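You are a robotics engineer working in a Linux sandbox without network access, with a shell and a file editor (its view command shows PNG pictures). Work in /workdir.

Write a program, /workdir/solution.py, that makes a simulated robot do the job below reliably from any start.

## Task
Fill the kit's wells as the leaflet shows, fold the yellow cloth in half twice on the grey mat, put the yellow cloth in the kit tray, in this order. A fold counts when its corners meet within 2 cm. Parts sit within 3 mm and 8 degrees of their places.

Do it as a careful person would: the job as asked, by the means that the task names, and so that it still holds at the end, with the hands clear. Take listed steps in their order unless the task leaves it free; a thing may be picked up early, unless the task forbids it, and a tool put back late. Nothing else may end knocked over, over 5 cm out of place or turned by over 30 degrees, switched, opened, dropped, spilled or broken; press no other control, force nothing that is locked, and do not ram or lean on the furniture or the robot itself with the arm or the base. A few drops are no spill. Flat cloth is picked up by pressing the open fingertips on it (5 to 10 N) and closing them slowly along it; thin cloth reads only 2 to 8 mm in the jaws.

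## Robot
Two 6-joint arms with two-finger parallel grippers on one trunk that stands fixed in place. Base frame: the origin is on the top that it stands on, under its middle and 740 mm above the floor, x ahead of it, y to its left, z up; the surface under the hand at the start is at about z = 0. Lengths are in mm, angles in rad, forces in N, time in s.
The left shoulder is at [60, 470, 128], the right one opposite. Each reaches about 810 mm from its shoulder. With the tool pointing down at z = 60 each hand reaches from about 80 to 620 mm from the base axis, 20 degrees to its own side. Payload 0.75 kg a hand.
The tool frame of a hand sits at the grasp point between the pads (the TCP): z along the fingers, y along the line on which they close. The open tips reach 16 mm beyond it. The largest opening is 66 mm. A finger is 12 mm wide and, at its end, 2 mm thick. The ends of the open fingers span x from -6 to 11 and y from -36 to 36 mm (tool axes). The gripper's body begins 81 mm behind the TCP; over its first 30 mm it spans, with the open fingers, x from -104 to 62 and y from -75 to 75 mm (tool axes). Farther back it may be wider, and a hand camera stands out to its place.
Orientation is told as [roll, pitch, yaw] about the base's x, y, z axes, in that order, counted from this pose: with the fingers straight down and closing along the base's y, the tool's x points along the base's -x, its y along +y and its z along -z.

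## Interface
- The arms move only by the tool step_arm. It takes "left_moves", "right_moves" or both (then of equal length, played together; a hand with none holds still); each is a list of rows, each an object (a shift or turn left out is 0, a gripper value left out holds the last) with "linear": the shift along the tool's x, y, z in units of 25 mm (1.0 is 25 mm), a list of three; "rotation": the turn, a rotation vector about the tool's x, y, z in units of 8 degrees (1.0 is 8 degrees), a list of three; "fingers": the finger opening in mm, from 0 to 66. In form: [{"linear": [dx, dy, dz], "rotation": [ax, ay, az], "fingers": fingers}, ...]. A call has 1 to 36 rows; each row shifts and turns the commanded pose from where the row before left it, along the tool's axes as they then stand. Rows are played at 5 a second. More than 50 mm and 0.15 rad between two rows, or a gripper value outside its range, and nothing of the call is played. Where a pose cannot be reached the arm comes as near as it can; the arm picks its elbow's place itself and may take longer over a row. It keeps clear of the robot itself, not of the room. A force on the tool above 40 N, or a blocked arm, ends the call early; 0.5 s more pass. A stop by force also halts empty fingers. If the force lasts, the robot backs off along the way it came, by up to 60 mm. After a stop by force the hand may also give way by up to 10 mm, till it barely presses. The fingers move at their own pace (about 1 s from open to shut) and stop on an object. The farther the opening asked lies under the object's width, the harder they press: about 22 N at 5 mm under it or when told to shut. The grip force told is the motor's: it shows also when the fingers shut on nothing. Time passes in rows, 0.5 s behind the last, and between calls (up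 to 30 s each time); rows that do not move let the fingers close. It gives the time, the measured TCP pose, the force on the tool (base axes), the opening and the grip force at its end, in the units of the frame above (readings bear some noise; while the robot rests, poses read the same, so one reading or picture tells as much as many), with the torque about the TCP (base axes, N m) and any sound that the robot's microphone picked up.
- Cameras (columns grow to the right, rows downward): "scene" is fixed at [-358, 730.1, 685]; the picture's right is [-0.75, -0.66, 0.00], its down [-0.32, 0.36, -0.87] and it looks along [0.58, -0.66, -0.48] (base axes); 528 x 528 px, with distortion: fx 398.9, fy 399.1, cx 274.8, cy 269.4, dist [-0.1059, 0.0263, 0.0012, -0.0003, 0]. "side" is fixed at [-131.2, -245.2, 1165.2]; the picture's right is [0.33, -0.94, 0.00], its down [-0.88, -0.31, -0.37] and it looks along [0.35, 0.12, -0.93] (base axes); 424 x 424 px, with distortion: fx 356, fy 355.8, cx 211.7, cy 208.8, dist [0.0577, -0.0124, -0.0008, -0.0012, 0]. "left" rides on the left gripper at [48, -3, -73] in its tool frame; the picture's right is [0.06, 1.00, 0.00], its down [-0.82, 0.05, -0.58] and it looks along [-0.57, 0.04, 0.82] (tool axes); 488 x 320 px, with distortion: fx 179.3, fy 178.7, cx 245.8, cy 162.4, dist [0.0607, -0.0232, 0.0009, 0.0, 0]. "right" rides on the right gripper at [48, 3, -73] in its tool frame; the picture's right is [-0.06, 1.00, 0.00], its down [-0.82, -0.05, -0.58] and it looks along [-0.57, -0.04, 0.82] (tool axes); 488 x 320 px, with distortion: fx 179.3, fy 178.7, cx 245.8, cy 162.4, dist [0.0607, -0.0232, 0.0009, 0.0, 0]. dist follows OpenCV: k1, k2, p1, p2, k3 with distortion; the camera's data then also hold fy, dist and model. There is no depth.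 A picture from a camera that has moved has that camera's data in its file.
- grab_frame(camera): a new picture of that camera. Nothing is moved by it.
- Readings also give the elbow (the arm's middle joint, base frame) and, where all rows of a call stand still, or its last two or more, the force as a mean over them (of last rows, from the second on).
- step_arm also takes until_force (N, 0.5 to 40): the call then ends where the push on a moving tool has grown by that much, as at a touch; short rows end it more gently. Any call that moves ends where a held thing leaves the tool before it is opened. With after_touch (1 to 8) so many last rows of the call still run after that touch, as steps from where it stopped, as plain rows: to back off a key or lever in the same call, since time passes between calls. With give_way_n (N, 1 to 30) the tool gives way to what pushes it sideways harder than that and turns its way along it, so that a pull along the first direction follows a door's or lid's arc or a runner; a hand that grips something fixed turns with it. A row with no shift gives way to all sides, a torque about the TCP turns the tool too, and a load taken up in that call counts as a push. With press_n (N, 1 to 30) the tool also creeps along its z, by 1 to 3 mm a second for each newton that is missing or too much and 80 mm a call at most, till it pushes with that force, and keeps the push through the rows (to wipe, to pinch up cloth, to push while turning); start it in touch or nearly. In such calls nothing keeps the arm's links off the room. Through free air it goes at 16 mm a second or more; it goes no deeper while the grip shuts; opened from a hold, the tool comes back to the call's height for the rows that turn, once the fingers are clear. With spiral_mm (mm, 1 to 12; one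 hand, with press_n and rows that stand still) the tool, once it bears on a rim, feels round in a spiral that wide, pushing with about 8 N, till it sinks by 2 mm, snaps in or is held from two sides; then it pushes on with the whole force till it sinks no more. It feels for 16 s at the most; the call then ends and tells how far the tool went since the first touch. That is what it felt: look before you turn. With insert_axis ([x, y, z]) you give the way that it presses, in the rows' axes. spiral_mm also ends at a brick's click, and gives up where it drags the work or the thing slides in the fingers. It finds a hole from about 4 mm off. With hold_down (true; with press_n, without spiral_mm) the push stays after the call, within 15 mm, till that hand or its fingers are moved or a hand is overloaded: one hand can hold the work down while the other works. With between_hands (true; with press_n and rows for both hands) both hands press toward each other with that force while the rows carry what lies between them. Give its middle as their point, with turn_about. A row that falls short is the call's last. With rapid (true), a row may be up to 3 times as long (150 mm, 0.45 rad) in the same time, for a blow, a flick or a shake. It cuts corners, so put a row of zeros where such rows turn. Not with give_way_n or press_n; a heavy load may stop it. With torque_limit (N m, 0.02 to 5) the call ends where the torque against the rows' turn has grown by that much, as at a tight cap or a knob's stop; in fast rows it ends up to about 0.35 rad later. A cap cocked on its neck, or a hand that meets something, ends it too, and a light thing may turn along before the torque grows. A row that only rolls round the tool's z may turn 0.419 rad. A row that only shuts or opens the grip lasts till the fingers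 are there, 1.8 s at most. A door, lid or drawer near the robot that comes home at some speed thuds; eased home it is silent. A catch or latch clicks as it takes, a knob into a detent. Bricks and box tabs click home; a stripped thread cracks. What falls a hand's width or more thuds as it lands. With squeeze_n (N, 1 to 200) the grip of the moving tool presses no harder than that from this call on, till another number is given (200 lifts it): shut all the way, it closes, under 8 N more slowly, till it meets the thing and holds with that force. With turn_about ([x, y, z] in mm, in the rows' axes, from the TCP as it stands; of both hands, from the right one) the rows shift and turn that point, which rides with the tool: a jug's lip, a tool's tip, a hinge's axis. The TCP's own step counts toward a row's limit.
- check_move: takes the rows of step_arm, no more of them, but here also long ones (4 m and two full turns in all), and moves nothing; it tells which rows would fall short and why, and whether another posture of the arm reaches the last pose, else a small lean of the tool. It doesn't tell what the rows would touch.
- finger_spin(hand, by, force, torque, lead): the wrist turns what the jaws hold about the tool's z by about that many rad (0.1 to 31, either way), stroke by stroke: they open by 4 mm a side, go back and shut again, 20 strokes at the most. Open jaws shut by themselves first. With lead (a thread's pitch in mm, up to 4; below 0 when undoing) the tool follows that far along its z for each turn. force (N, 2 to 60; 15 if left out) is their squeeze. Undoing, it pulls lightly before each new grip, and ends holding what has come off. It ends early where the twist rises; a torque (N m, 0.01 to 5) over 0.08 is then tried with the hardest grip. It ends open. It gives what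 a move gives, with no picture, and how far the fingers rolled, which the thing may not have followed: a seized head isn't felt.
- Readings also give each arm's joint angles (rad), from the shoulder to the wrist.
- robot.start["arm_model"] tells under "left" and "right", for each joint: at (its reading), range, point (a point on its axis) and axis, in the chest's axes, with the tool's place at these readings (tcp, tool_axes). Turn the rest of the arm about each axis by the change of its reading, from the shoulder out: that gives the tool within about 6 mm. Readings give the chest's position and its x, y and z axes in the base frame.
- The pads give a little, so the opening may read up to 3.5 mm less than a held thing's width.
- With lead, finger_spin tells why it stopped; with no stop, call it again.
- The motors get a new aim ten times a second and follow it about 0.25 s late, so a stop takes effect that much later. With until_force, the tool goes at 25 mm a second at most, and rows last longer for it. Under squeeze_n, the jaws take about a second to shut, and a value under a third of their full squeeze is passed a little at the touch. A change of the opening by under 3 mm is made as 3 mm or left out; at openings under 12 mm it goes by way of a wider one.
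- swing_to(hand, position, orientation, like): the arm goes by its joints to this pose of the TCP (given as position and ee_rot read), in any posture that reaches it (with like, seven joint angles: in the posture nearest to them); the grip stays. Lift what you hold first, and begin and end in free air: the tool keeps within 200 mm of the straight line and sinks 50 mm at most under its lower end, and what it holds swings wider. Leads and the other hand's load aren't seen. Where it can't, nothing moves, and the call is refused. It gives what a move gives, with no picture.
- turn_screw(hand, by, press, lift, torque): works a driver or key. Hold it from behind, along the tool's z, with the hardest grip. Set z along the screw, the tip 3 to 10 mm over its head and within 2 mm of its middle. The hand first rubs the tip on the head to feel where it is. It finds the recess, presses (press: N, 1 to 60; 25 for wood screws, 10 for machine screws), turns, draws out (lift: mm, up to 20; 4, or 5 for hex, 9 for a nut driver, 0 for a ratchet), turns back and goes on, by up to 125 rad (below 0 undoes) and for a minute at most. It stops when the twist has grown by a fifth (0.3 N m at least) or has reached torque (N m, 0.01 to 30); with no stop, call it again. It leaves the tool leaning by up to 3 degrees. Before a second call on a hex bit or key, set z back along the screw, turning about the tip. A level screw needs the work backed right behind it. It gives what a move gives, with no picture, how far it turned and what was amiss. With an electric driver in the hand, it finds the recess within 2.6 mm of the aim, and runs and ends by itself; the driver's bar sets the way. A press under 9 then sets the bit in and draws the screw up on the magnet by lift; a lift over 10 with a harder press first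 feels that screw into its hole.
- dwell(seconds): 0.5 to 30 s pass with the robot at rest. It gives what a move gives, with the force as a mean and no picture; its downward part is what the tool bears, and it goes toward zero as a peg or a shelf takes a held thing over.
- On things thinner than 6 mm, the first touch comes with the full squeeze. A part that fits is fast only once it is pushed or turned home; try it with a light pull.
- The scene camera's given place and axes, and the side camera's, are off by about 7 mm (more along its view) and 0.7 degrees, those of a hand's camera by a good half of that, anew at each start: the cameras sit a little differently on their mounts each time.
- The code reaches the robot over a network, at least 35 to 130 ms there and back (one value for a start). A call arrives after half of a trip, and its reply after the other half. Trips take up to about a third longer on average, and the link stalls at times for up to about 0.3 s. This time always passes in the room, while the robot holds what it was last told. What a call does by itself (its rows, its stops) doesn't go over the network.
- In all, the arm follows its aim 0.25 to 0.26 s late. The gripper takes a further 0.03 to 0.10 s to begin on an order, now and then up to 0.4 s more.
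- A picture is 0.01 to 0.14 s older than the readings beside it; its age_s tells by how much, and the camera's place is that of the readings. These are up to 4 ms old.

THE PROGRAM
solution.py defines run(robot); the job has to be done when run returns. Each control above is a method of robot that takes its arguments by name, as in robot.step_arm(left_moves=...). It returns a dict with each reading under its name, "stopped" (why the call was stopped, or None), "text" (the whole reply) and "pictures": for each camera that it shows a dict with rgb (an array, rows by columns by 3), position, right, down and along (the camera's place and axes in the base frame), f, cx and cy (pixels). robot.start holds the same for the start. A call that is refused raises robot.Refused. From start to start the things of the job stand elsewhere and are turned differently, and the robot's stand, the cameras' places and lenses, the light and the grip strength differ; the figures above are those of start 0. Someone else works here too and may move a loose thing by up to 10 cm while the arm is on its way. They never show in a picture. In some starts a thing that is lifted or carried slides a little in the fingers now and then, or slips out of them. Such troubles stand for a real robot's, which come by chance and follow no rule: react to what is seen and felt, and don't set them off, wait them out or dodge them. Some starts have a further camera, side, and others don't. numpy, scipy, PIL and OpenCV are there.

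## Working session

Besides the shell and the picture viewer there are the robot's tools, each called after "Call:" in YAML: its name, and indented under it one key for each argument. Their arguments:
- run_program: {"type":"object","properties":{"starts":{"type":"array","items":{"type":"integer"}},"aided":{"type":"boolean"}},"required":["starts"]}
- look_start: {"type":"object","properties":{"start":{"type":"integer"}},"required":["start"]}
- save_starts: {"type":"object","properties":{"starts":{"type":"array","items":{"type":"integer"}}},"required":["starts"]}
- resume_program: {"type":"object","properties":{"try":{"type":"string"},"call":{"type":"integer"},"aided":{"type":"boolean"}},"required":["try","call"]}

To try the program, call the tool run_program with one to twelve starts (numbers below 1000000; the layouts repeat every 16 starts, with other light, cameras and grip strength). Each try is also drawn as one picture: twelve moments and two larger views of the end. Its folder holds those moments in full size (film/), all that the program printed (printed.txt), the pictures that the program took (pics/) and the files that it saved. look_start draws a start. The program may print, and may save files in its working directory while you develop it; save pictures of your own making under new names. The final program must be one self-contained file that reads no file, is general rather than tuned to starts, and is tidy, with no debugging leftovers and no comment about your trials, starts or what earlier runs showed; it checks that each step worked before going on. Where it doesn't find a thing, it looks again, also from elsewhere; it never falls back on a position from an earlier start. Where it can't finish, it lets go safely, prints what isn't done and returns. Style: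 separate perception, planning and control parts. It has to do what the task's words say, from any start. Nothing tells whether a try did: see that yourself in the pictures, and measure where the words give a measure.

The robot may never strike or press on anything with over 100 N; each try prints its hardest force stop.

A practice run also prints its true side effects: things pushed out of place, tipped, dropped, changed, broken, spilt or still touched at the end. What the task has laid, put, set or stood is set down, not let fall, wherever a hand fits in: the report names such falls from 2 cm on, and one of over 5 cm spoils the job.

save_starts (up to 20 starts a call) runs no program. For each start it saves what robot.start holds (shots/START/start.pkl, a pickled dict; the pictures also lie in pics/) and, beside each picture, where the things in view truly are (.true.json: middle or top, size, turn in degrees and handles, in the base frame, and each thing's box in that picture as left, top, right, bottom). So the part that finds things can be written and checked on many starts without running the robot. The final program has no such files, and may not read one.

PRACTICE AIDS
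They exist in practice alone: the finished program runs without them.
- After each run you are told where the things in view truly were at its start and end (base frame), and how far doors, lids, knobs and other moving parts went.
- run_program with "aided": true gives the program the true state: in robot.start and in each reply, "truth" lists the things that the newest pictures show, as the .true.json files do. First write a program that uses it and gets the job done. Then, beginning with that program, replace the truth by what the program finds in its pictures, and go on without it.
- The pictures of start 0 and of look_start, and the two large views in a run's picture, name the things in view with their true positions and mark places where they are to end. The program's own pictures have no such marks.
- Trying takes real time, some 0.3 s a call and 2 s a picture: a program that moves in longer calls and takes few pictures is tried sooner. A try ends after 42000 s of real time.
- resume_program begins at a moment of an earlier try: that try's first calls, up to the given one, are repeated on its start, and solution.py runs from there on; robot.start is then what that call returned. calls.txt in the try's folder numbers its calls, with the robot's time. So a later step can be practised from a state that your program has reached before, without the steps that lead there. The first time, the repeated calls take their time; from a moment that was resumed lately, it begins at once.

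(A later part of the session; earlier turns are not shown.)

View /tmp/s251.png

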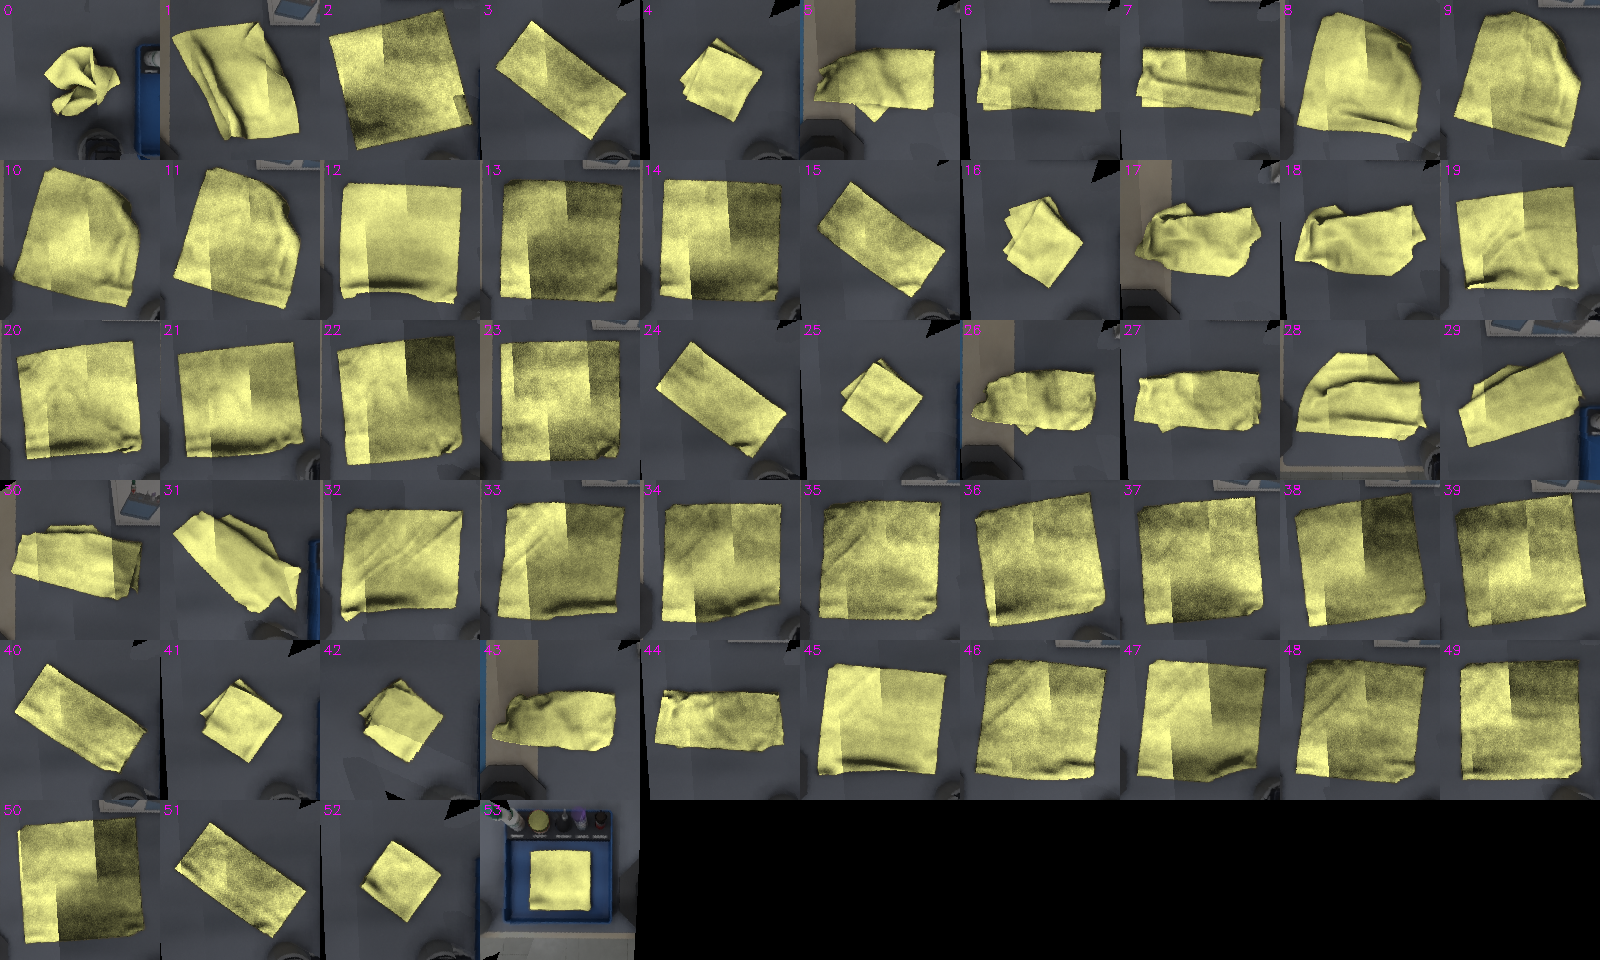

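View /tmp/s256.png

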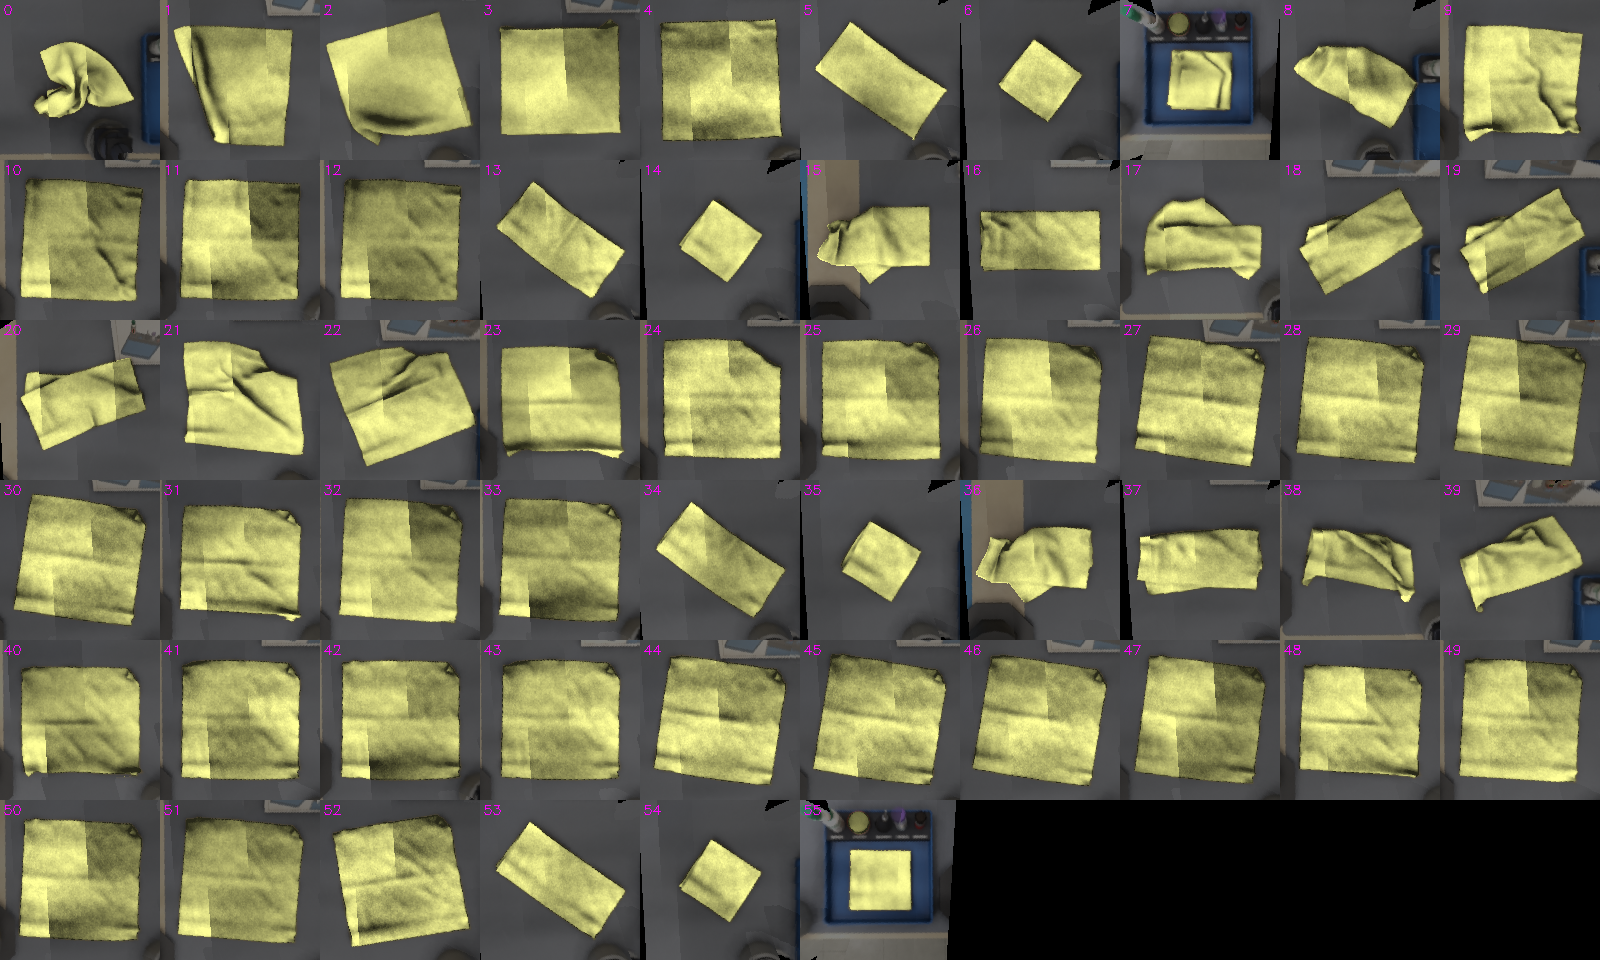

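```bash
cd /workdir; for n in 250 252 253 254 255 257 258 259 260 261; do echo == $n; timeout 250 python3 dev/replay.py 061_start$n; cp /tmp/s.png /tmp/s$n.png; done
```

```text
== 250
0 [118 151s] l 4 [147  83] 20 [ 53 138 177 186] 49.3 27.8 []
1 [134 172s] l 4 [245 240] 59 [162 206 300 312] 38.9 22.0 []
2 [150 194s] l 4 [189 121] 74 [215 253 289 309] 22.6 17.2 []
3 [166 221s] l 4 [263 202] 84 [222 272 317 318] 24.1 16.9 []
4 [182 244s] l 4 [204 123] 86 [217 294 311 319] 21.8 19.3 []
5 [213 298s] l 4 [217 204] 87 [264 267 293 297] 1.5 7.0 []
6 [229 318s] l 4 [262 201] 96 [293 293 293 299] 0.6 4.3 [0]
7 [258 375s] l 4 [206 103] 49 [148 149 298 299] 0.4 4.1 [1]
8 [293 441s] l 4 [209  98] 25 [143 151 154 155] 3.0 5.1 []
9 [322 478s] r 4 [ 104 -221] 25 [144 149 154 162] 7.0 8.4 []
10 [361 546s] l 4 [187  53] 36 [ 94 156 265 272] 14.7 10.7 []
11 [401 644s] l 4 [146 221] 45 [168 176 292 302] 87.4 23.7 []
12 [417 668s] l 4 [297  41] 49 [ 96 200 268 292] 15.9 59.2 []
13 [458 757s] l 4 [201 194] 81 [247 250 287 294] 2.4 28.3 []
14 [474 778s] l 4 [247 185] 89 [267 287 290 294] 5.9 6.7 []
15 [490 798s] l 4 [189 196] 88 [263 287 289 292] 5.4 8.5 []
16 [506 819s] l 4 [247 186] 91 [264 289 289 308] 8.5 11.1 []
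17 [522 840s] l 4 [274 147] 94 [289 290 293 295] 2.4 3.8 [0]
18 [552 895s] l 4 [201 119] 49 [147 149 291 301] 2.1 4.1 [1]
19 [585 956s] l 4 [202 100] 25 [147 150 151 153] 2.4 4.5 [2]
20 [615 991s] r 4 [  91 -222] 24 [145 149 149 150] 1.9 2.3 [2]
== 252
0 [122 167s] l 4 [141 118] 24 [ 81 155 200 200] 35.2 60.1 []
1 [138 189s] l 4 [248 229] 61 [115 194 305 341] 30.4 72.4 []
2 [154 213s] l 4 [191 150] 84 [194 297 314 317] 25.7 18.5 []
3 [180 258s] l 4 [206 195] 87 [258 269 293 297] 2.9 12.1 []
4 [196 279s] l 4 [254 190] 95 [291 292 294 297] 2.0 12.1 []
5 [212 300s] l 4 [194 192] 94 [288 291 294 299] 3.0 18.2 []
6 [228 321s] l 4 [253 190] 96 [291 295 295 297] 0.9 3.6 [0]
7 [256 373s] l 4 [207 107] 49 [148 149 298 299] 0.5 3.7 [1]
8 [289 435s] l 4 [197  98] 25 [145 150 152 153] 4.5 5.3 []
9 [316 468s] r 4 [ 105 -220] 24 [146 147 150 151] 3.5 3.0 [2]
== 253
0 [113 148s] l 4 [194  61] 24 [ 89 151 198 202] 31.5 66.4 []
1 [129 169s] l 4 [277 187] 53 [147 167 261 317] 39.7 77.4 []
2 [145 191s] l 4 [181 101] 72 [230 243 307 311] 27.5 27.2 []
3 [161 213s] l 4 [254  68] 77 [177 287 309 312] 21.1 15.1 []
4 [191 268s] l 4 [209 200] 86 [261 267 294 294] 1.7 8.9 []
5 [207 289s] l 4 [253 199] 95 [289 294 294 295] 1.1 3.0 [0]
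6 [234 337s] l 4 [207 113] 49 [146 149 295 303] 2.8 5.8 [1]
7 [266 396s] l 4 [195  98] 25 [150 150 151 154] 2.0 3.0 [2]
8 [295 431s] r 4 [ 102 -219] 25 [147 147 150 152] 1.6 3.7 [2]
== 254
0 [129 159s] l 4 [153  61] 28 [ 93 187 196 206] 22.2 44.8 []
1 [145 181s] l 4 [275 211] 78 [170 295 313 323] 25.0 11.9 []
2 [161 201s] l 4 [220 122] 91 [267 287 294 304] 10.5 15.7 []
3 [177 228s] l 4 [263 177] 96 [291 291 294 301] 2.9 5.8 [0]
4 [205 280s] l 4 [203 115] 49 [148 149 296 301] 1.2 3.4 [1]
5 [238 344s] l 4 [200  93] 26 [149 152 153 156] 4.1 5.5 []
6 [266 381s] l 4 [260 336] 38 [104 158 255 295] 32.0 13.1 []
7 [282 400s] l 4 [246 165] 49 [147 149 300 301] 0.5 2.5 [1]
8 [317 474s] l 4 [189 198] 91 [273 284 294 295] 2.7 3.7 []
9 [333 494s] l 4 [242 192] 96 [289 293 297 297] 1.2 4.1 [0]
10 [363 548s] l 4 [205 115] 49 [147 149 289 302] 3.0 4.7 [1]
11 [398 617s] l 4 [193 100] 25 [147 151 152 155] 2.1 3.7 [2]
12 [428 653s] r 4 [  88 -223] 25 [147 148 149 151] 1.8 2.5 [2]
== 255
0 [128 168s] l 4 [185  96] 24 [150 152 154 162] 13.3 49.9 []
1 [144 189s] l 4 [276 185] 66 [112 288 306 309] 23.6 12.5 []
2 [160 217s] l 4 [192  89] 81 [226 263 302 304] 15.9 14.0 []
3 [186 259s] l 4 [193  93] 81 [217 273 299 311] 13.4 13.8 []
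4 [202 282s] l 4 [263 198] 95 [286 292 294 296] 2.4 3.3 [0]
5 [218 303s] l 4 [245 167] 95 [287 290 295 296] 3.3 3.8 [0]
6 [248 358s] l 4 [204 115] 49 [146 148 298 299] 1.3 3.1 [1]
7 [283 428s] l 4 [207  94] 25 [148 150 152 153] 2.7 4.3 [2]
8 [308 461s] r 4 [  95 -219] 24 [147 147 148 151] 1.4 1.7 [2]
== 257
0 [128 177s] l 4 [177  97] 24 [ 87 144 187 190] 36.0 19.2 []
1 [144 199s] l 4 [267 192] 51 [ 98 155 293 323] 27.0 86.9 []
2 [160 223s] l 4 [202 105] 79 [197 283 302 320] 27.4 14.4 []
3 [186 279s] l 4 [202 201] 86 [257 266 293 296] 1.9 12.6 []
4 [202 300s] l 4 [251 194] 94 [277 293 294 301] 4.4 7.3 []
5 [218 320s] l 4 [189 202] 95 [287 291 294 298] 2.2 8.6 [0]
6 [248 374s] l 4 [208 113] 49 [148 149 296 299] 1.0 4.2 [1]
7 [282 434s] l 4 [200  92] 25 [148 149 154 154] 4.5 5.6 []
8 [318 489s] l 4 [268 329] 35 [136 150 207 252] 20.0 12.8 []
9 [334 509s] l 4 [244 177] 48 [143 148 296 298] 1.2 3.5 [1]
10 [371 583s] l 4 [200 198] 84 [251 264 291 294] 4.0 12.3 []
11 [387 604s] l 4 [248 195] 94 [277 291 293 303] 6.2 8.7 []
12 [403 625s] l 4 [191 194] 93 [259 291 297 309] 10.3 16.4 []
13 [419 646s] l 4 [249 186] 95 [290 291 297 299] 1.3 14.9 []
14 [435 668s] l 4 [211 118] 96 [292 294 297 298] 1.2 12.5 []
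15 [451 688s] l 4 [263 184] 97 [295 296 297 298] 0.2 3.5 [0]
16 [479 738s] l 4 [209 108] 49 [148 149 296 301] 1.5 5.8 [1]
17 [512 802s] l 4 [202  98] 26 [149 152 153 155] 2.9 7.3 []
18 [546 860s] l 4 [267 346] 40 [123 155 250 293] 27.8 14.8 []
19 [562 880s] l 4 [247 158] 47 [140 149 296 296] 1.6 10.0 [1]
20 [601 960s] l 4 [197 199] 87 [262 267 293 294] 0.7 10.2 []
21 [618 982s] l 4 [245 197] 95 [287 294 295 296] 1.5 9.8 [0]
22 [647 1037s] l 4 [203 118] 49 [148 148 290 303] 3.0 5.8 [1]
23 [679 1102s] l 4 [199 100] 25 [148 150 151 154] 1.4 4.7 [2]
24 [708 1139s] r 4 [  96 -221] 24 [145 148 148 152] 2.8 3.2 [2]
== 258
0 [138 176s] l 4 [242  85] 23 [ 72 153 186 220] 33.0 58.2 []
1 [154 197s] l 4 [292 207] 54 [143 193 246 324] 37.9 78.8 []
2 [170 220s] l 4 [178  73] 73 [191 238 310 310] 23.4 10.2 []
3 [196 275s] l 4 [273 143] 78 [195 290 295 297] 19.5 4.8 []
4 [212 297s] l 4 [224 131] 82 [209 293 296 307] 19.1 4.8 []
5 [228 319s] l 4 [169 116] 82 [206 293 295 307] 19.1 4.9 []
6 [244 340s] l 4 [229 123] 83 [217 289 298 305] 16.0 6.2 []
7 [271 393s] l 4 [207 199] 86 [262 262 294 294] 0.8 17.5 []
8 [287 414s] l 4 [247 193] 90 [273 283 290 294] 3.3 4.9 []
9 [303 435s] l 4 [190 203] 89 [270 281 290 294] 3.0 5.3 []
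10 [319 456s] l 4 [244 199] 94 [278 290 294 301] 5.3 7.5 []
11 [335 477s] l 4 [264 147] 92 [271 293 295 297] 6.7 4.8 []
12 [351 496s] l 4 [235 186] 96 [290 292 296 297] 2.3 3.3 [0]
13 [378 547s] l 4 [206 111] 49 [147 149 299 299] 0.7 3.5 [1]
14 [413 613s] l 4 [202 100] 25 [148 152 153 154] 1.1 4.0 [2]
15 [441 648s] r 4 [  92 -222] 25 [148 148 149 151] 0.8 1.9 [2]
== 259
0 [120 161s] l 4 [248 102] 22 [125 140 156 159] 10.9 40.3 []
1 [136 181s] l 4 [304 199] 62 [138 250 293 331] 46.5 14.4 []
2 [152 203s] l 4 [215  74] 81 [242 250 302 303] 16.6 15.6 []
3 [180 254s] l 4 [250 159] 86 [260 264 294 295] 1.2 3.4 []
4 [196 275s] l 4 [204 153] 94 [276 292 294 303] 5.1 7.3 []
5 [212 297s] l 4 [262 163] 96 [288 296 296 296] 1.1 3.8 [0]
6 [239 350s] l 4 [203 117] 49 [148 150 295 298] 0.6 4.5 [1]
7 [274 416s] l 4 [208  99] 26 [147 151 155 164] 4.3 12.2 []
8 [302 463s] l 4 [278 348] 38 [ 91 158 268 305] 27.2 17.0 []
9 [318 483s] l 4 [241 153] 42 [102 158 282 319] 20.5 17.2 []
10 [353 548s] l 4 [238 154] 42 [100 160 288 313] 17.1 14.5 []
11 [385 622s] l 4 [188 212] 84 [246 260 292 298] 4.2 22.5 []
12 [401 642s] l 4 [236 208] 92 [275 287 291 295] 3.6 12.3 []
13 [417 664s] l 4 [180 207] 96 [291 294 295 296] 1.3 4.7 [0]
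14 [446 719s] l 4 [202 118] 49 [147 149 288 304] 3.6 5.4 [1]
15 [478 776s] l 4 [203  97] 25 [149 150 153 153] 0.8 5.0 [2]
16 [508 813s] r 4 [  89 -226] 25 [147 149 149 150] 0.9 2.1 [2]
== 260
0 [118 152s] l 4 [175  93] 29 [105 170 189 226] 24.3 48.7 []
1 [134 174s] l 4 [273 222] 77 [169 289 314 320] 24.4 13.6 []
2 [150 196s] l 4 [205 129] 94 [290 290 292 293] 2.5 2.3 [0]
3 [178 244s] l 4 [202 118] 49 [147 148 295 297] 1.1 4.7 [1]
4 [211 304s] l 4 [227 100] 29 [143 144 167 185] 18.3 33.4 []
5 [238 353s] l 4 [292 310] 43 [124 172 242 279] 31.4 19.8 []
6 [254 372s] l 4 [230 158] 48 [144 159 280 297] 13.1 28.5 []
7 [295 468s] l 4 [183 211] 80 [244 274 282 286] 5.7 14.6 []
8 [311 489s] l 4 [226 217] 89 [266 281 291 305] 6.7 20.9 []
9 [327 509s] l 4 [174 214] 91 [276 284 293 300] 4.1 17.6 []
10 [343 531s] l 4 [234 210] 93 [286 287 289 298] 2.9 12.7 []
11 [359 553s] l 4 [217 156] 95 [289 292 293 297] 1.0 3.6 [0]
12 [385 599s] l 4 [201 116] 48 [147 147 296 296] 0.1 3.4 [1]
13 [417 668s] l 4 [201  95] 25 [149 150 152 153] 2.2 3.9 [2]
14 [442 700s] r 4 [  94 -223] 24 [146 147 147 148] 2.0 2.4 [2]
== 261
0 [116 153s] l 4 [230  55] 20 [ 54 132 199 215] 63.5 35.2 []
1 [132 174s] l 4 [277 225] 47 [166 169 302 304] 48.4 24.7 []
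2 [149 196s] l 4 [198 103] 52 [183 201 267 286] 34.6 23.6 []
3 [165 216s] l 4 [260 223] 61 [172 194 292 323] 45.5 40.9 []
4 [181 239s] l 4 [183 107] 61 [199 207 285 306] 26.9 19.6 []
5 [197 259s] l 4 [265 204] 70 [203 220 301 301] 22.6 29.7 []
6 [259 390s] l 4 [303 135] 60 [142 235 284 302] 15.7 10.5 []
7 [299 476s] l 4 [201 199] 88 [265 277 290 296] 3.1 9.8 []
8 [315 496s] l 4 [251 201] 95 [290 290 293 297] 0.5 5.5 [0]
9 [343 550s] l 4 [201 117] 48 [146 150 294 298] 1.7 4.3 [1]
10 [377 614s] l 4 [201  94] 25 [148 151 152 153] 2.8 3.0 [2]
11 [406 650s] r 4 [  93 -222] 24 [147 147 147 149] 0.8 1.6 [2]
```

```bash
cd /workdir; cat src/55_cloth_plans.py
```

```text
# ======================================================================================
# Planning: sweeps with the cloth
# ======================================================================================

# How a hand may lean: about the line on which its fingers close, and toward the inner finger.
LEVEL_LEANS = grid([0, -7, 7, -14, 14, -21, 21, -28, 28], [0]) * DEG
FREE_LEANS = np.r_[grid([0, -7, 7, -14, 14, -21, 21, -28, 28, -38, 38, -50, 50], [0]), grid([0, -14, 14, -28, 28, -42, 42], [-18, 18]),
                   grid([0, -20, 20, -38, 38], [-38, 38])] * DEG
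HOVER = 90.0
RELEASE_GAP, DRAW_OFF, PACKET_DRAW = 13.0, 24.0, 14.0


@dataclass
class Stop:
    """A place that the fingertips pass and the way from them in which the inner finger lies.

    The hand may turn from that way by play.  If it is to be level, both fingertips are equally high, unless a tilt lowers the outer one.
    """
    point: np.ndarray
    inner: np.ndarray
    play: float = 0.0
    level: bool = False
    tilt: float = 0.0


@dataclass
class Sweep:
    """The tool poses of one hand from its pinch to its release; side is that of the inner finger along the tool's y."""
    poses: list
    surfaces: list
    side: int
    gap: float
    merit: float


def rate(room, ease=1.0):
    """What it costs to have this little room round an arm, and this little ease in its joints."""
    return room - 16 + 30 * np.minimum(ease - 0.3, 0) - 1e3 * ((room < 2) | (ease < 0.04))


class Choices:
    """All ways in which a hand can stand at each of its stops, and how good they are by room and reach."""

    def __init__(self, arm, scene, stops, gap, side):
        self.side, self.gap, self.stages = side, gap, []
        for stop in stops:
            body = tips = hand_points(gap if stop is stops[0] else 8)
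            if stop is stops[-1] and self.stages:
                body = np.r_[body, hand_points(RELEASE_GAP + 5)[::2] - side * DRAW_OFF * Y]
            leans = FREE_LEANS if self.stages and not stop.level else LEVEL_LEANS
            stances = np.array([(*lean, turn) for lean in leans for turn in {0, -stop.play, stop.play}])
            yaw = bearing(side * stop.inner) - np.pi / 2
            poses = [tool_pose(stop.point, yaw + turn, pitch, side * (stop.tilt - toward)) * Pose(-TIP) for pitch, toward, turn in stances]
            lowest = 0.1 if self.stages else stop.point[2] + 0.1
            poses = [pose.shifted(max(lowest - pose(tips)[:, 2].min(), 0) * Z) for pose in poses]
            joints = np.array([arm.joints(pose) for pose in poses])
            ease = np.array([arm.margin(q) for q in joints])
            kept = np.flatnonzero(ease >= min(0.04, ease.max()))
            poses, surfaces = [poses[index] for index in kept], np.float32([arm.surfaces(q, body) for q in joints[kept]])
            merit = rate(self.room(scene, surfaces), ease[kept]) - 5 * norm(stances[kept] * [1, 1.5, 3])
            if not self.stages:
                above = [arm.joints(pose.shifted(HOVER * Z)) for pose in poses]
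                merit += rate(self.room(scene, np.array([arm.surfaces(q, body) for q in above])), np.array([arm.margin(q) for q in above])) / 2
                merit -= 20 * stances[kept, 0] ** 2
            good = np.argsort(-merit)[:40]
            self.stages.append(([poses[index] for index in good], joints[kept][good], surfaces[good], merit[good], stances[kept, 0][good]))

    @staticmethod
    def room(scene, surfaces):
        return room_for(scene, np.maximum(surfaces[:, 0], [-np.inf, -np.inf, 0]))

    def best(self, stiffness, others=None):
        """The best sweep, if twisting the cloth costs stiffness and the other arm has these surfaces at the stops."""
        totals, trails, last = np.zeros(1), [[]], None
        for index, (_, joints, surfaces, merit, pitches) in enumerate(self.stages):
            if others is not None:
                merit = merit + rate(room_beside(others[index], surfaces))
            table = totals[:, None] + merit
            if last is not None:
                steps = abs(last[0][:, None] - joints)[..., 3:].max(-1)
                table = table - 6 * steps - 1e3 * (steps > 2.6) - stiffness * abs(last[1][:, None] - pitches)
            totals, trails, last = table.max(0), [trails[before] + [choice] for choice, before in enumerate(table.argmax(0))], (joints, pitches)
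        chosen = list(zip(self.stages, trails[totals.argmax()]))
        return Sweep([stage[0][choice] for stage, choice in chosen], [stage[2][choice] for stage, choice in chosen],
                     self.side, self.gap, totals.max())


def merit_of(sweeps):
    return sum(sweep.merit for sweep in sweeps.values())


def best_sweeps(arms, scene, stops, gap, stiffness):
    """The best way to take one hand, or both together, through their stops, leaning as room and reach need."""
    choices = {name: [Choices(arms[name], scene, own, gap, side) for side in (1, -1)] for name, own in stops.items()}

    def best(name, others=None):
        return max((choice.best(stiffness, others) for choice in choices[name]), key=lambda sweep: sweep.merit)

    alone = {name: best(name) for name in stops}
    if len(stops) == 1 or merit_of(alone) < IMPOSSIBLE:
        return alone
    plans = []
    for first, second in itertools.permutations(stops):
        plan = {first: best(first, [[stop.point + np.outer(np.arange(0, 240, 20), Z)] * 2 for stop in stops[second]])}
        for name, other in ((second, first), (first, second), (second, first)):
            plan[name] = best(name, plan[other].surfaces)
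        plans.append(plan)
    return max(plans, key=merit_of)


def is_clear_between(arms, scene, sweeps):
    """Whether there is room and reach on the legs from stop to stop too."""
    paths = joint_paths(arms, {name: sweep.poses for name, sweep in sweeps.items()}, 200)
    surfaces = {name: np.array([arms[name].surfaces(q, hand_points(8)) for q in path]) for name, path in paths.items()}
    if len(sweeps) == 2 and min(room_beside(*pair) for pair in zip(*surfaces.values())) <= 0:
        return False
    return all(Choices.room(scene, surfaces[name]).min() > 0 and min(map(arms[name].margin, path)) > -0.1 for name, path in paths.items())


def plan_sweeps(arms, scene, stops, gap, stiffness=0.0):
    """The sweeps through the stops; None if there is no room or reach for them."""
    for part in ({name: own[:1] for name, own in stops.items()}, stops):
        sweeps = best_sweeps(arms, scene, part, gap, stiffness)
        if merit_of(sweeps) < IMPOSSIBLE:
            return None
    if not is_clear_between(arms, scene, sweeps):
        LOG("not clear between")
        return None
    return sweeps


# ======================================================================================
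# Planning: what to do with the cloth
# ======================================================================================

SPREAD_GAP, FOLD_GAP, ARCH_GAP, STOW_GAP = 42, 44, 62, 38
# How far and how high the strip's closed edge is drawn to arch it, and at which heights, try by try, its open edge is pinched then.
ARCH_DRAW, ARCH_TOP, ARCH_PINCHES, ARCH_INSETS = 45, 22, (17, 15, 19), {"right": 14, "left": 18}
# How far from the packet's free end the inner finger stands to clasp its fold, and the tilt that takes the outer one under it.
CLASP_REACH, CLASP_TILT = 130, 10 * DEG
# Where the folded edge is laid, the best place first, and the way there: x in that place's frame, z, and a swerve and a tilt in degrees.
STRIP_PLACES = [placed(x, y, -37 * DEG) * Pose(50 * X) for x, y in ((210, 112), (212, 124), (198, 112), (200, 126), (225, 124))]
STRIP_WAY = [(-178, 155, 0, 0), (-158, 129, 0, 0), (-113, 117, 0, 0), (-22, 26, 0, 0), (0, 7, 0, 0)]
PACKET_PLACES = [placed(x, y, yaw * DEG) for x, y, yaw in ((182, 58, -128), (190, 55, -135), (172, 72, -135), (195, 70, -128), (172, 58, -150))]
PACKET_WAY = [(-190, 155, -20, 45), (-170, 129, -20, 55), (-133, 116, 0, 55), (-48, 25, 0, 30), (-30, 11, 0, 10), (0, 9, 0, 0)]
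BEHIND_FOLD = -57 * X
OPENING_PLACE = np.array([230.0, 140.0, 0.0])


@dataclass
class Move:
    """Something to do with the cloth: the hands' sweeps, where its middle will lie then, and how hard the fingertips press at first."""
    kind: str
    sweeps: dict
    middle: np.ndarray
    force: float

    @property
    def is_drag(self):
        """Whether the cloth is only drawn over the table, from one stop to another."""
        return all(len(sweep.poses) == 2 for sweep in self.sweeps.values())

    @property
    def summit(self):
        """The number of the highest stop, at which the cloth is left a moment to come to rest."""
        return int(np.argmax([pose(TIP)[2] for pose in next(iter(self.sweeps.values())).poses]))


def turning(start, end, share):
    return heading(bearing(start) + share * wrap(bearing(end) - bearing(start)))


def line_across(start, end):
    """A frame midway between two points with its y toward the second, and half their distance."""
    return placed(*(start + end)[:2] / 2, bearing(np.cross(end - start, Z))), norm(end - start) / 2


def middle_line(outline, way):
    """The same for the line that halves the cloth across this way."""
    tips = outline.quad(way)
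    return line_across(*(tips[[0, 3]] + tips[[1, 2]]) / 2)


def gate_of(scene):
    """A frame in the gap between the mast and the nearest part in its well, with its x on the way into the tray's bay."""
    part = min(PARTS, key=lambda part: norm(scene.tray(part.well.p)))
    well = at_height(scene.tray(part.well.p), 0)
    return line_across(ROBOT_FOOTPRINTS[0][2] * unit(well), well - part.radius * unit(well))[0]


def edge_options(outline, creased):
    """Pairs of corners to lift the cloth by, anticlockwise, those first that are likeliest to be the ends of one of its edges.

    Each comes with whether that is sure, which it isn't near the creased places.
    """
    corners, options = outline.corners(), []
    merits = {corner: corner.merit * all(norm((corner.tip - place)[:2]) > 70 for place in creased) for corner in corners}
    for first, second in itertools.permutations(corners, 2):
        edge, way = outline.edge(first, second), unit(second.tip - first.tip)
        if len(edge) <= len(outline.points) / 2 and 225 < norm(second.tip - first.tip) < 345:
            passed = max([c.merit for c in corners if 0 < (c.place - first.place) % len(outline.points) < len(edge) + 30], default=0)
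            bow = abs(np.cross(edge - first.tip, way)[:, 2]).max()
            straight, whole = np.exp(-(bow / 30) ** 2), np.exp(-((norm(np.diff(edge, axis=0)).sum() - CLOTH_SIDE) / 30) ** 2)
            sure = min(merits[first], merits[second]) > 0.45 + 0.2 * way[1] and bow < 24 and whole > 0.5
            options.append((merits[first] + merits[second] + straight + whole - 0.5 * passed + sure * (3 - way[1] / 2), first, second, sure))
    return [option[1:] for option in sorted(options, key=lambda option: -option[0])]


def spread_stops(pinches, place):
    """Stops that lift the cloth till it hangs from both hands, and lay it out along a frame's x, with the held edge tucked in at its origin."""
    way = np.sign(place.R[0, 0])
    ends = np.array([pinches[name].point for name in ("right", "left")])
    across, half, stops = unit(ends[1] - ends[0]), norm(ends[1] - ends[0]) / 2, {}
    inner = np.sign(pinches["left"].inner @ np.cross(across, Z)) * way * place.R[:, 0]
    path = [(-268, 300), (-258, 240), (-215, 218), (-113, 105), (-40, 25), (0, 6)]
    for name, side in (("right", -1), ("left", 1)):
        pinch = pinches[name]
        halfway = (ends.mean(0) + place(path[0][0] * X)) / 2 + side * (half - 3) * turning(across, way * place.R[:, 1], 0.5)
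        stops[name] = [pinch, Stop(pinch.point - side * 3 * across + 70 * Z, pinch.inner, 20 * DEG),
                       Stop(halfway + 220 * Z, turning(pinch.inner, inner, 0.5), 20 * DEG)]
        stops[name] += [Stop(place([x, way * side * half, z]), inner) for x, z in path]
    return stops


def folding_stops(line, spots, place, way):
    """Stops that pinch the cloth at spots along a frame's y, lift it till its halves hang together, and lay it down by a way to a place.

    Its free end brushes the table in passing and so trails flat, and the rest comes down drawn tight.
    With a swerve the left hand starts farther back, turned by that angle about the right one, and so brushes longer.
    With a tilt it bends the layers less on their way to the table, so that they are less staggered.
    """
    stops = {}
    for name, y in spots.items():
        slack = y - np.sign(y)
        stops[name] = [Stop(line(y * Y), -line.R[:, 0]), Stop(line([0, slack, 153]), -line.R[:, 0])]
        for x, z, swerve, tilt in way:
            frame, tilt = place * placed(x, spots["right"], swerve * DEG), tilt * DEG * (name == "left")
            stops[name].append(Stop(frame([0, slack - spots["right"], z]), -frame.R[:, 0], level=z < 30 or tilt > 0, tilt=tilt))
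    return stops


def skimming(layers):
    """How far above the table the fingertips begin to feel for the top one of so many layers."""
    return (1.5 + 2 * layers) * Z if layers else 0 * Z


def in_a_row(made, kind):
    return len(list(itertools.takewhile(lambda move: move.startswith(kind), made[::-1])))


class ClothPlanner:
    """Gives the moves for which there is room and reach, the best first."""

    def __init__(self, arms, scene):
        self.arms, self.scene = arms, scene
        far_edge = grid([132], np.linspace(-170, 170, 12), [5])
        squares = [placed(x, 165, 0) for x in range(255, 210, -5)]
        self.square = next((square for square in squares if room_for(scene, square(far_edge)) > 10), squares[-1])

    def next_moves(self, outline, form, spoilt, tried, made, left_at):
        """Moves that bring the job on from a form of the cloth, or undo it if it is spoilt.

        tried lists the kinds of all moves so far, made those since it was last undone, and left_at is where the fingers last let go.
        """
        if spoilt:
            is_strip = outline.shape()[0][-1] > 0.75 * CLOTH_SIDE
            yield from self.openings(outline) if is_strip else self.peels(outline)
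            yield from self.shifts(outline, OPENING_PLACE)
        elif form != SHEET:
            yield from self.second_folds(outline, tried.count("second fold")) if form == STRIP else self.stows(outline)
            yield from self.shifts(outline, (STRIP_PLACES if form == STRIP else PACKET_PLACES)[0](BEHIND_FOLD))
        elif outline.has_form(SHEET, np.clip(1.5 * (len(made) - 12), 0, 12)):
            yield from self.first_folds(outline)
        if spoilt or form == SHEET:
            yield from self.opening_moves(outline, made, left_at)

    def opening_moves(self, outline, made, left_at):
        pulled, slid, share = in_a_row(made, "pull"), in_a_row(made, "slide"), outline.area / CLOTH_SIDE ** 2
        if (in_a_row(made, "spread") and share > 0.75) or (0 < slid < 3 and share < 0.95):
            way = 1 if made[-1].endswith("near") else -1
            for sign in (1, -1):
                yield from itertools.islice(self.unrollings(outline, sign * way), 1)
        pulls = self.pulls(outline, left_at[-1] if pulled else np.inf)
        if len(made) < 2 or (share > 0.9 and pulled < 4):
            yield from itertools.islice(pulls, 1)
        doubled = share < 0.7 and any(kind.startswith("spread") for kind in made)
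        for first, second, sure in edge_options(outline, [] if pulled or slid else left_at)[:5]:
            if (sure and share > 0.4) or pulled >= (3 if doubled else 5):
                LOG("EDGE", sure, [(c.tip[:2], WHICH(c)) for c in (first, second)])
                yield from itertools.islice(self.spreads(outline, [first.tip, second.tip], 2 * doubled if sure else 3), 1)
        yield from pulls

    def moves(self, kind, stops, middle, gap, force, stiffness=20):
        """The move through these stops, or none if it can't be made."""
        sweeps = plan_sweeps(self.arms, self.scene, stops, gap, stiffness)
        return [Move(kind, sweeps, middle, force)] if sweeps else []

    def drags(self, kind, point, shift, middle):
        """Moves that draw a point of the cloth along under the shut fingertips of either hand."""
        for name, yaw in itertools.product(self.arms, np.array([0, 90, 45, -45]) * DEG):
            yield from self.moves(kind, {name: [Stop(place, heading(yaw), level=True) for place in (point, point + shift)]}, middle, 0, 6)

    def lies_free(self, points, margin):
        """Whether these points are on the mat and clear of all things."""
        return room_for(self.scene, points + margin * Z) > margin and (abs(self.scene.mat.inverse()(points)[:, :2]) <= MAT_HALF[:2] + 1).all()

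    def pull_options(self, outline, last):
        """Corners and shifts to draw them outward by, those first that take up most slack and leave the cloth nearest to its place."""
        corners, options = outline.outer_corners(), []
        for index, corner in enumerate(corners):
            others = np.roll([other.tip for other in corners], -index, 0)[1:]
            spans, full = norm(corner.tip - others), (CLOTH_SIDE - 4) * np.sqrt([1, 2, 1])
            ways = unit(np.linspace(unit(corner.tip - others[0]), unit(corner.tip - others[2]), 9))
            for shift in (ways[:, None] * np.arange(30, 340, 15)[:, None]).reshape(-1, 3):
                goal = corner.tip + shift
                drawn = norm(goal - others)
                tips = np.r_[[goal], goal + np.minimum(drawn, full)[:, None] * unit(others - goal)]
                taken_up = np.minimum(drawn - spans, np.maximum(np.minimum(4 * (full - spans - 6), 1.2 * (full - spans) + 30), 0))
                merit = taken_up @ [1, 0.5, 1] * (0.6 + 0.4 * corner.merit) * (0.4 if norm(corner.tip - last) < 60 else 1)
                (x, y, _), middle = self.square.inverse()([goal, tips.mean(0)])
                merit -= norm(middle * [1, 0.6, 0]) ** 2 / 60 + (abs(x) - 0.75 * abs(y)) ** 2 / 80 + 0.05 * norm(shift)
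                if x < 146 and y < 222:
                    options.append((merit, corner, shift, tips))
        for _, corner, shift, tips in sorted(options, key=lambda option: -option[0]):
            trail = np.r_[np.linspace(tips, np.roll(tips, 1, 0), 12).reshape(-1, 3), np.linspace(corner.tip, tips[0], 12)]
            if room_for(self.scene, trail + 6 * Z) > 6 and self.lies_free(tips[:1], 6):
                yield corner, shift

    def pulls(self, outline, last):
        """Moves that draw a corner outward over the table."""
        for corner, shift in itertools.islice(self.pull_options(outline, last), 0, 90, 3):
            point = outline.foothold(corner.tip, corner.inward, 12)
            if point is not None:
                LOG("PULL", corner.tip, shift, WHICH(corner), round(norm(point - corner.tip)))
                yield from itertools.islice(self.drags("pull", point, shift, self.square(-20 * X)), 1)

    def shifts(self, outline, goal):
        """Moves that draw the folded cloth to a goal by its leading edge."""
        shift = goal - outline.centre
        lead = outline.points[(unit(outline.points - outline.centre) @ shift).argmax()]
        return self.drags("shift", lead - 25 * unit(shift), shift, goal) if norm(shift) > 25 else []

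    def spreads(self, outline, tips, layers):
        """Moves that lift the cloth by a pair of corners and lay it out, away from the robot or toward it.

        Where there may be several layers, they skim the top one, a little farther in.
        """
        inner = np.cross(Z, unit(tips[1] - tips[0]))
        points = [outline.foothold(tip, inner, SPREAD_GAP + 14 * bool(layers)) for tip in tips]
        if any(point is None for point in points) or norm(points[0] - points[1]) < 190:
            return
        options = [("spread away", ("right", "left"), placed(103, 0, 0))]
        options += [("spread near", ("left", "right"), placed(x, y, np.pi)) for x, y in ((-155, 40), (-145, 30), (-130, 30), (-120, 10))]
        for kind, names, place in options:
            pinches = {name: Stop(point + skimming(layers), inner, 15 * DEG * bool(layers)) for name, point in zip(names, points)}
            place = self.square * place
            if unit(pinches["left"].point - pinches["right"].point)[1] > -0.2:
                yield from self.moves(kind, spread_stops(pinches, place), place(-130 * X), SPREAD_GAP, 0 if layers else 5, stiffness=0)

    def unrollings(self, outline, way):
        """Moves that draw the spread cloth away (way 1) or near (-1), so that a tuck in the trailing edge rolls out."""
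        edge, _ = line_across(*outline.quad(way * X)[1:3])
        for shift in grid([65, 50], [0, 20, -20, 40, -40, 60, -60], [0]) @ edge.R.T:
            if self.lies_free(outline.points[::10] + shift, 4):
                stops = [Stop(edge(-25 * X) + step, edge.R[:, 1]) for step in (0, shift)]
                yield from self.moves("slide away" if way > 0 else "slide near", {"left": stops}, outline.centre + shift, 60, 6)

    def openings(self, outline):
        """Moves that spread a strip out again by the corners of its top layer."""
        along = outline.long_way(Y)
        left, right = outline.quad(np.cross(Z, along))[1:3]
        for inset in (26, 40, 12):
            yield from itertools.islice(self.spreads(outline, [left - inset * along, right + inset * along], 2), 1)

    def peels(self, outline):
        """Moves that skim the packet's top layer at its free end and draw it away from the fold, which so rolls open."""
        gate, tray = gate_of(self.scene), self.scene.tray
        end = line_across(*outline.quad(gate.R[:, 0])[[0, 3]])[0]
        in_tray = (abs(tray.inverse()(end(42 * X))) < TRAY_RIM).all()
        start = end([42, 0, TRAY_FLOOR * in_tray]) + skimming(4)
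        if in_tray:
            via = [Stop(gate([x, 0, 62]), gate.R[:, 0], 15 * DEG) for x in (40, -25)]
            options = [(via, gate * Pose(x * X)) for x in (-240, -210, -180)]
        else:
            ways = heading(np.array([80, 72, 88, 64, 96, 110]) * DEG)
            options = [([], placed(*(start + 310 * way)[:2], bearing(-way))) for way in ways if norm(start - OPENING_PLACE) < 140]
            options = [option for option in options if room_for(self.scene, option[1](grid(np.arange(-50, 300, 10), [-80, 80], [8]))) > 8]
        for via, place in options:
            stops = [Stop(start, end.R[:, 0], 15 * DEG), Stop(start + end.R @ [-15, 0, 38], end.R[:, 0], 15 * DEG)] + via
            stops += [Stop(place([x, 0, z]), place.R[:, 0], 15 * DEG) for x, z in ((-25, 45), (0, 10))]
            yield from self.moves("peel", {"right" if in_tray else "left": stops}, place(110 * X), SPREAD_GAP, 0)

    def first_folds(self, outline):
        """Moves that pinch the flat cloth at both ends of its middle line, and lay it down as a strip."""
        line, half = middle_line(outline, X)
        for place in STRIP_PLACES:
            stops = folding_stops(line, {"right": 20 - half, "left": half - 20}, place, STRIP_WAY)
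            yield from self.moves("first fold", stops, place(BEHIND_FOLD), FOLD_GAP, 8)

    def second_folds(self, outline, tries):
        """Moves that pinch both layers of the strip at the ends of its middle line, and lay it down as a packet that faces the gate."""
        line, half = middle_line(outline, outline.long_way(gate_of(self.scene).R[:, 0]))
        heights = {"right": ARCH_TOP, "left": ARCH_PINCHES[tries % len(ARCH_PINCHES)]}
        for place in PACKET_PLACES:
            stops = folding_stops(line * Pose(ARCH_DRAW * Y), {"right": half - ARCH_INSETS["right"], "left": ARCH_INSETS["left"] - half}, place, PACKET_WAY)
            for name, (first, *_) in stops.items():
                stops[name][:1] = [Stop(first.point + shift, first.inner, level=True) for shift in (-ARCH_DRAW * line.R[:, 1], heights[name] * Z)]
            yield from self.moves("second fold", stops, place(BEHIND_FOLD), FOLD_GAP, 8)

    def stows(self, outline):
        """Moves that take the packet by its fold and draw it over the rim into the tray's bay, so low that it never hangs."""
        gate, tray = gate_of(self.scene), self.scene.tray
        way = [Stop(gate([x, 0, z]), -gate.R[:, 0]) for x, z in ((-25, 53), (40, 58))]
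        way += [Stop(tray(point), tray.R @ heading(turn * DEG), level=point[2] < 40) for point, turn in
                (((-42, 55, 58), 75), ((-38, -10, 48), 90), ((-34, -42, 30), 90), ((-32, -62, TRAY_FLOOR + 10), 90))]
        tips = outline.quad(gate.R[:, 0])
        back, edge = (tips[0] + tips[3]) / 2, line_across(*tips[1:3])[0]
        for deeper, force in ((0, 4), (2, 7), (10, 8)):
            point = edge([edge.inverse()(back)[0] + CLASP_REACH + STOW_GAP / 2 - deeper, 0, 0.5])
            point += self.scene.floor_at(point) * Z
            ahead = [stop for stop in way[:-3] if (stop.point - point) @ gate.R[:, 0] > 10] + way[-3:]
            stops = [Stop(point, -edge.R[:, 0], tilt=CLASP_TILT), Stop(point + edge.R @ [5, 0, 30], -edge.R[:, 0])] + ahead
            yield from self.moves("stow", {"right": stops}, at_height(tray(-32 * X), 0), STOW_GAP, force)


def cloth_lookouts(arm, spot, spread):
    """Tool poses from which a hand's camera sees the table round a spot, strip by strip, from as nearly above as it can."""
    toward = np.sign(arm.shoulder[1])
    poses = []
    for x, y in np.array([(-0.45, 0.95), (0.45, 0.3), (-0.45, -0.3), (0.45, -0.95)]) * [spread, toward * spread]:
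        target = at_height(spot, 0) + [x, y, 0]
        options = (gaze(arm, target + [0, toward * 70, height] + back * unit((arm.shoulder - target) * [1, 1, 0]), target, -toward * 90 * DEG)
                   for back in (0, 40, -40, 80, -80, 120, 170, 230, 300) for height in (330, 290))
        poses += itertools.islice((pose for pose in options if arm.margin(arm.joints(pose)) > 0.06), 1)
    return poses


def gaze(arm, eye, spot, yaw):
    """A tool pose with the camera at eye that has a spot in the part of its picture that the fingers leave free."""
    level = tool_pose([0, 0, 0], yaw).R
    sight, wanted = level @ unit([-0.25, 0, 1]), unit(spot - eye)
    R = rotation(unit(np.cross(sight, wanted)) * np.arccos(sight @ wanted)) @ level
    return Pose(eye - R @ arm.mount.p, R)
```

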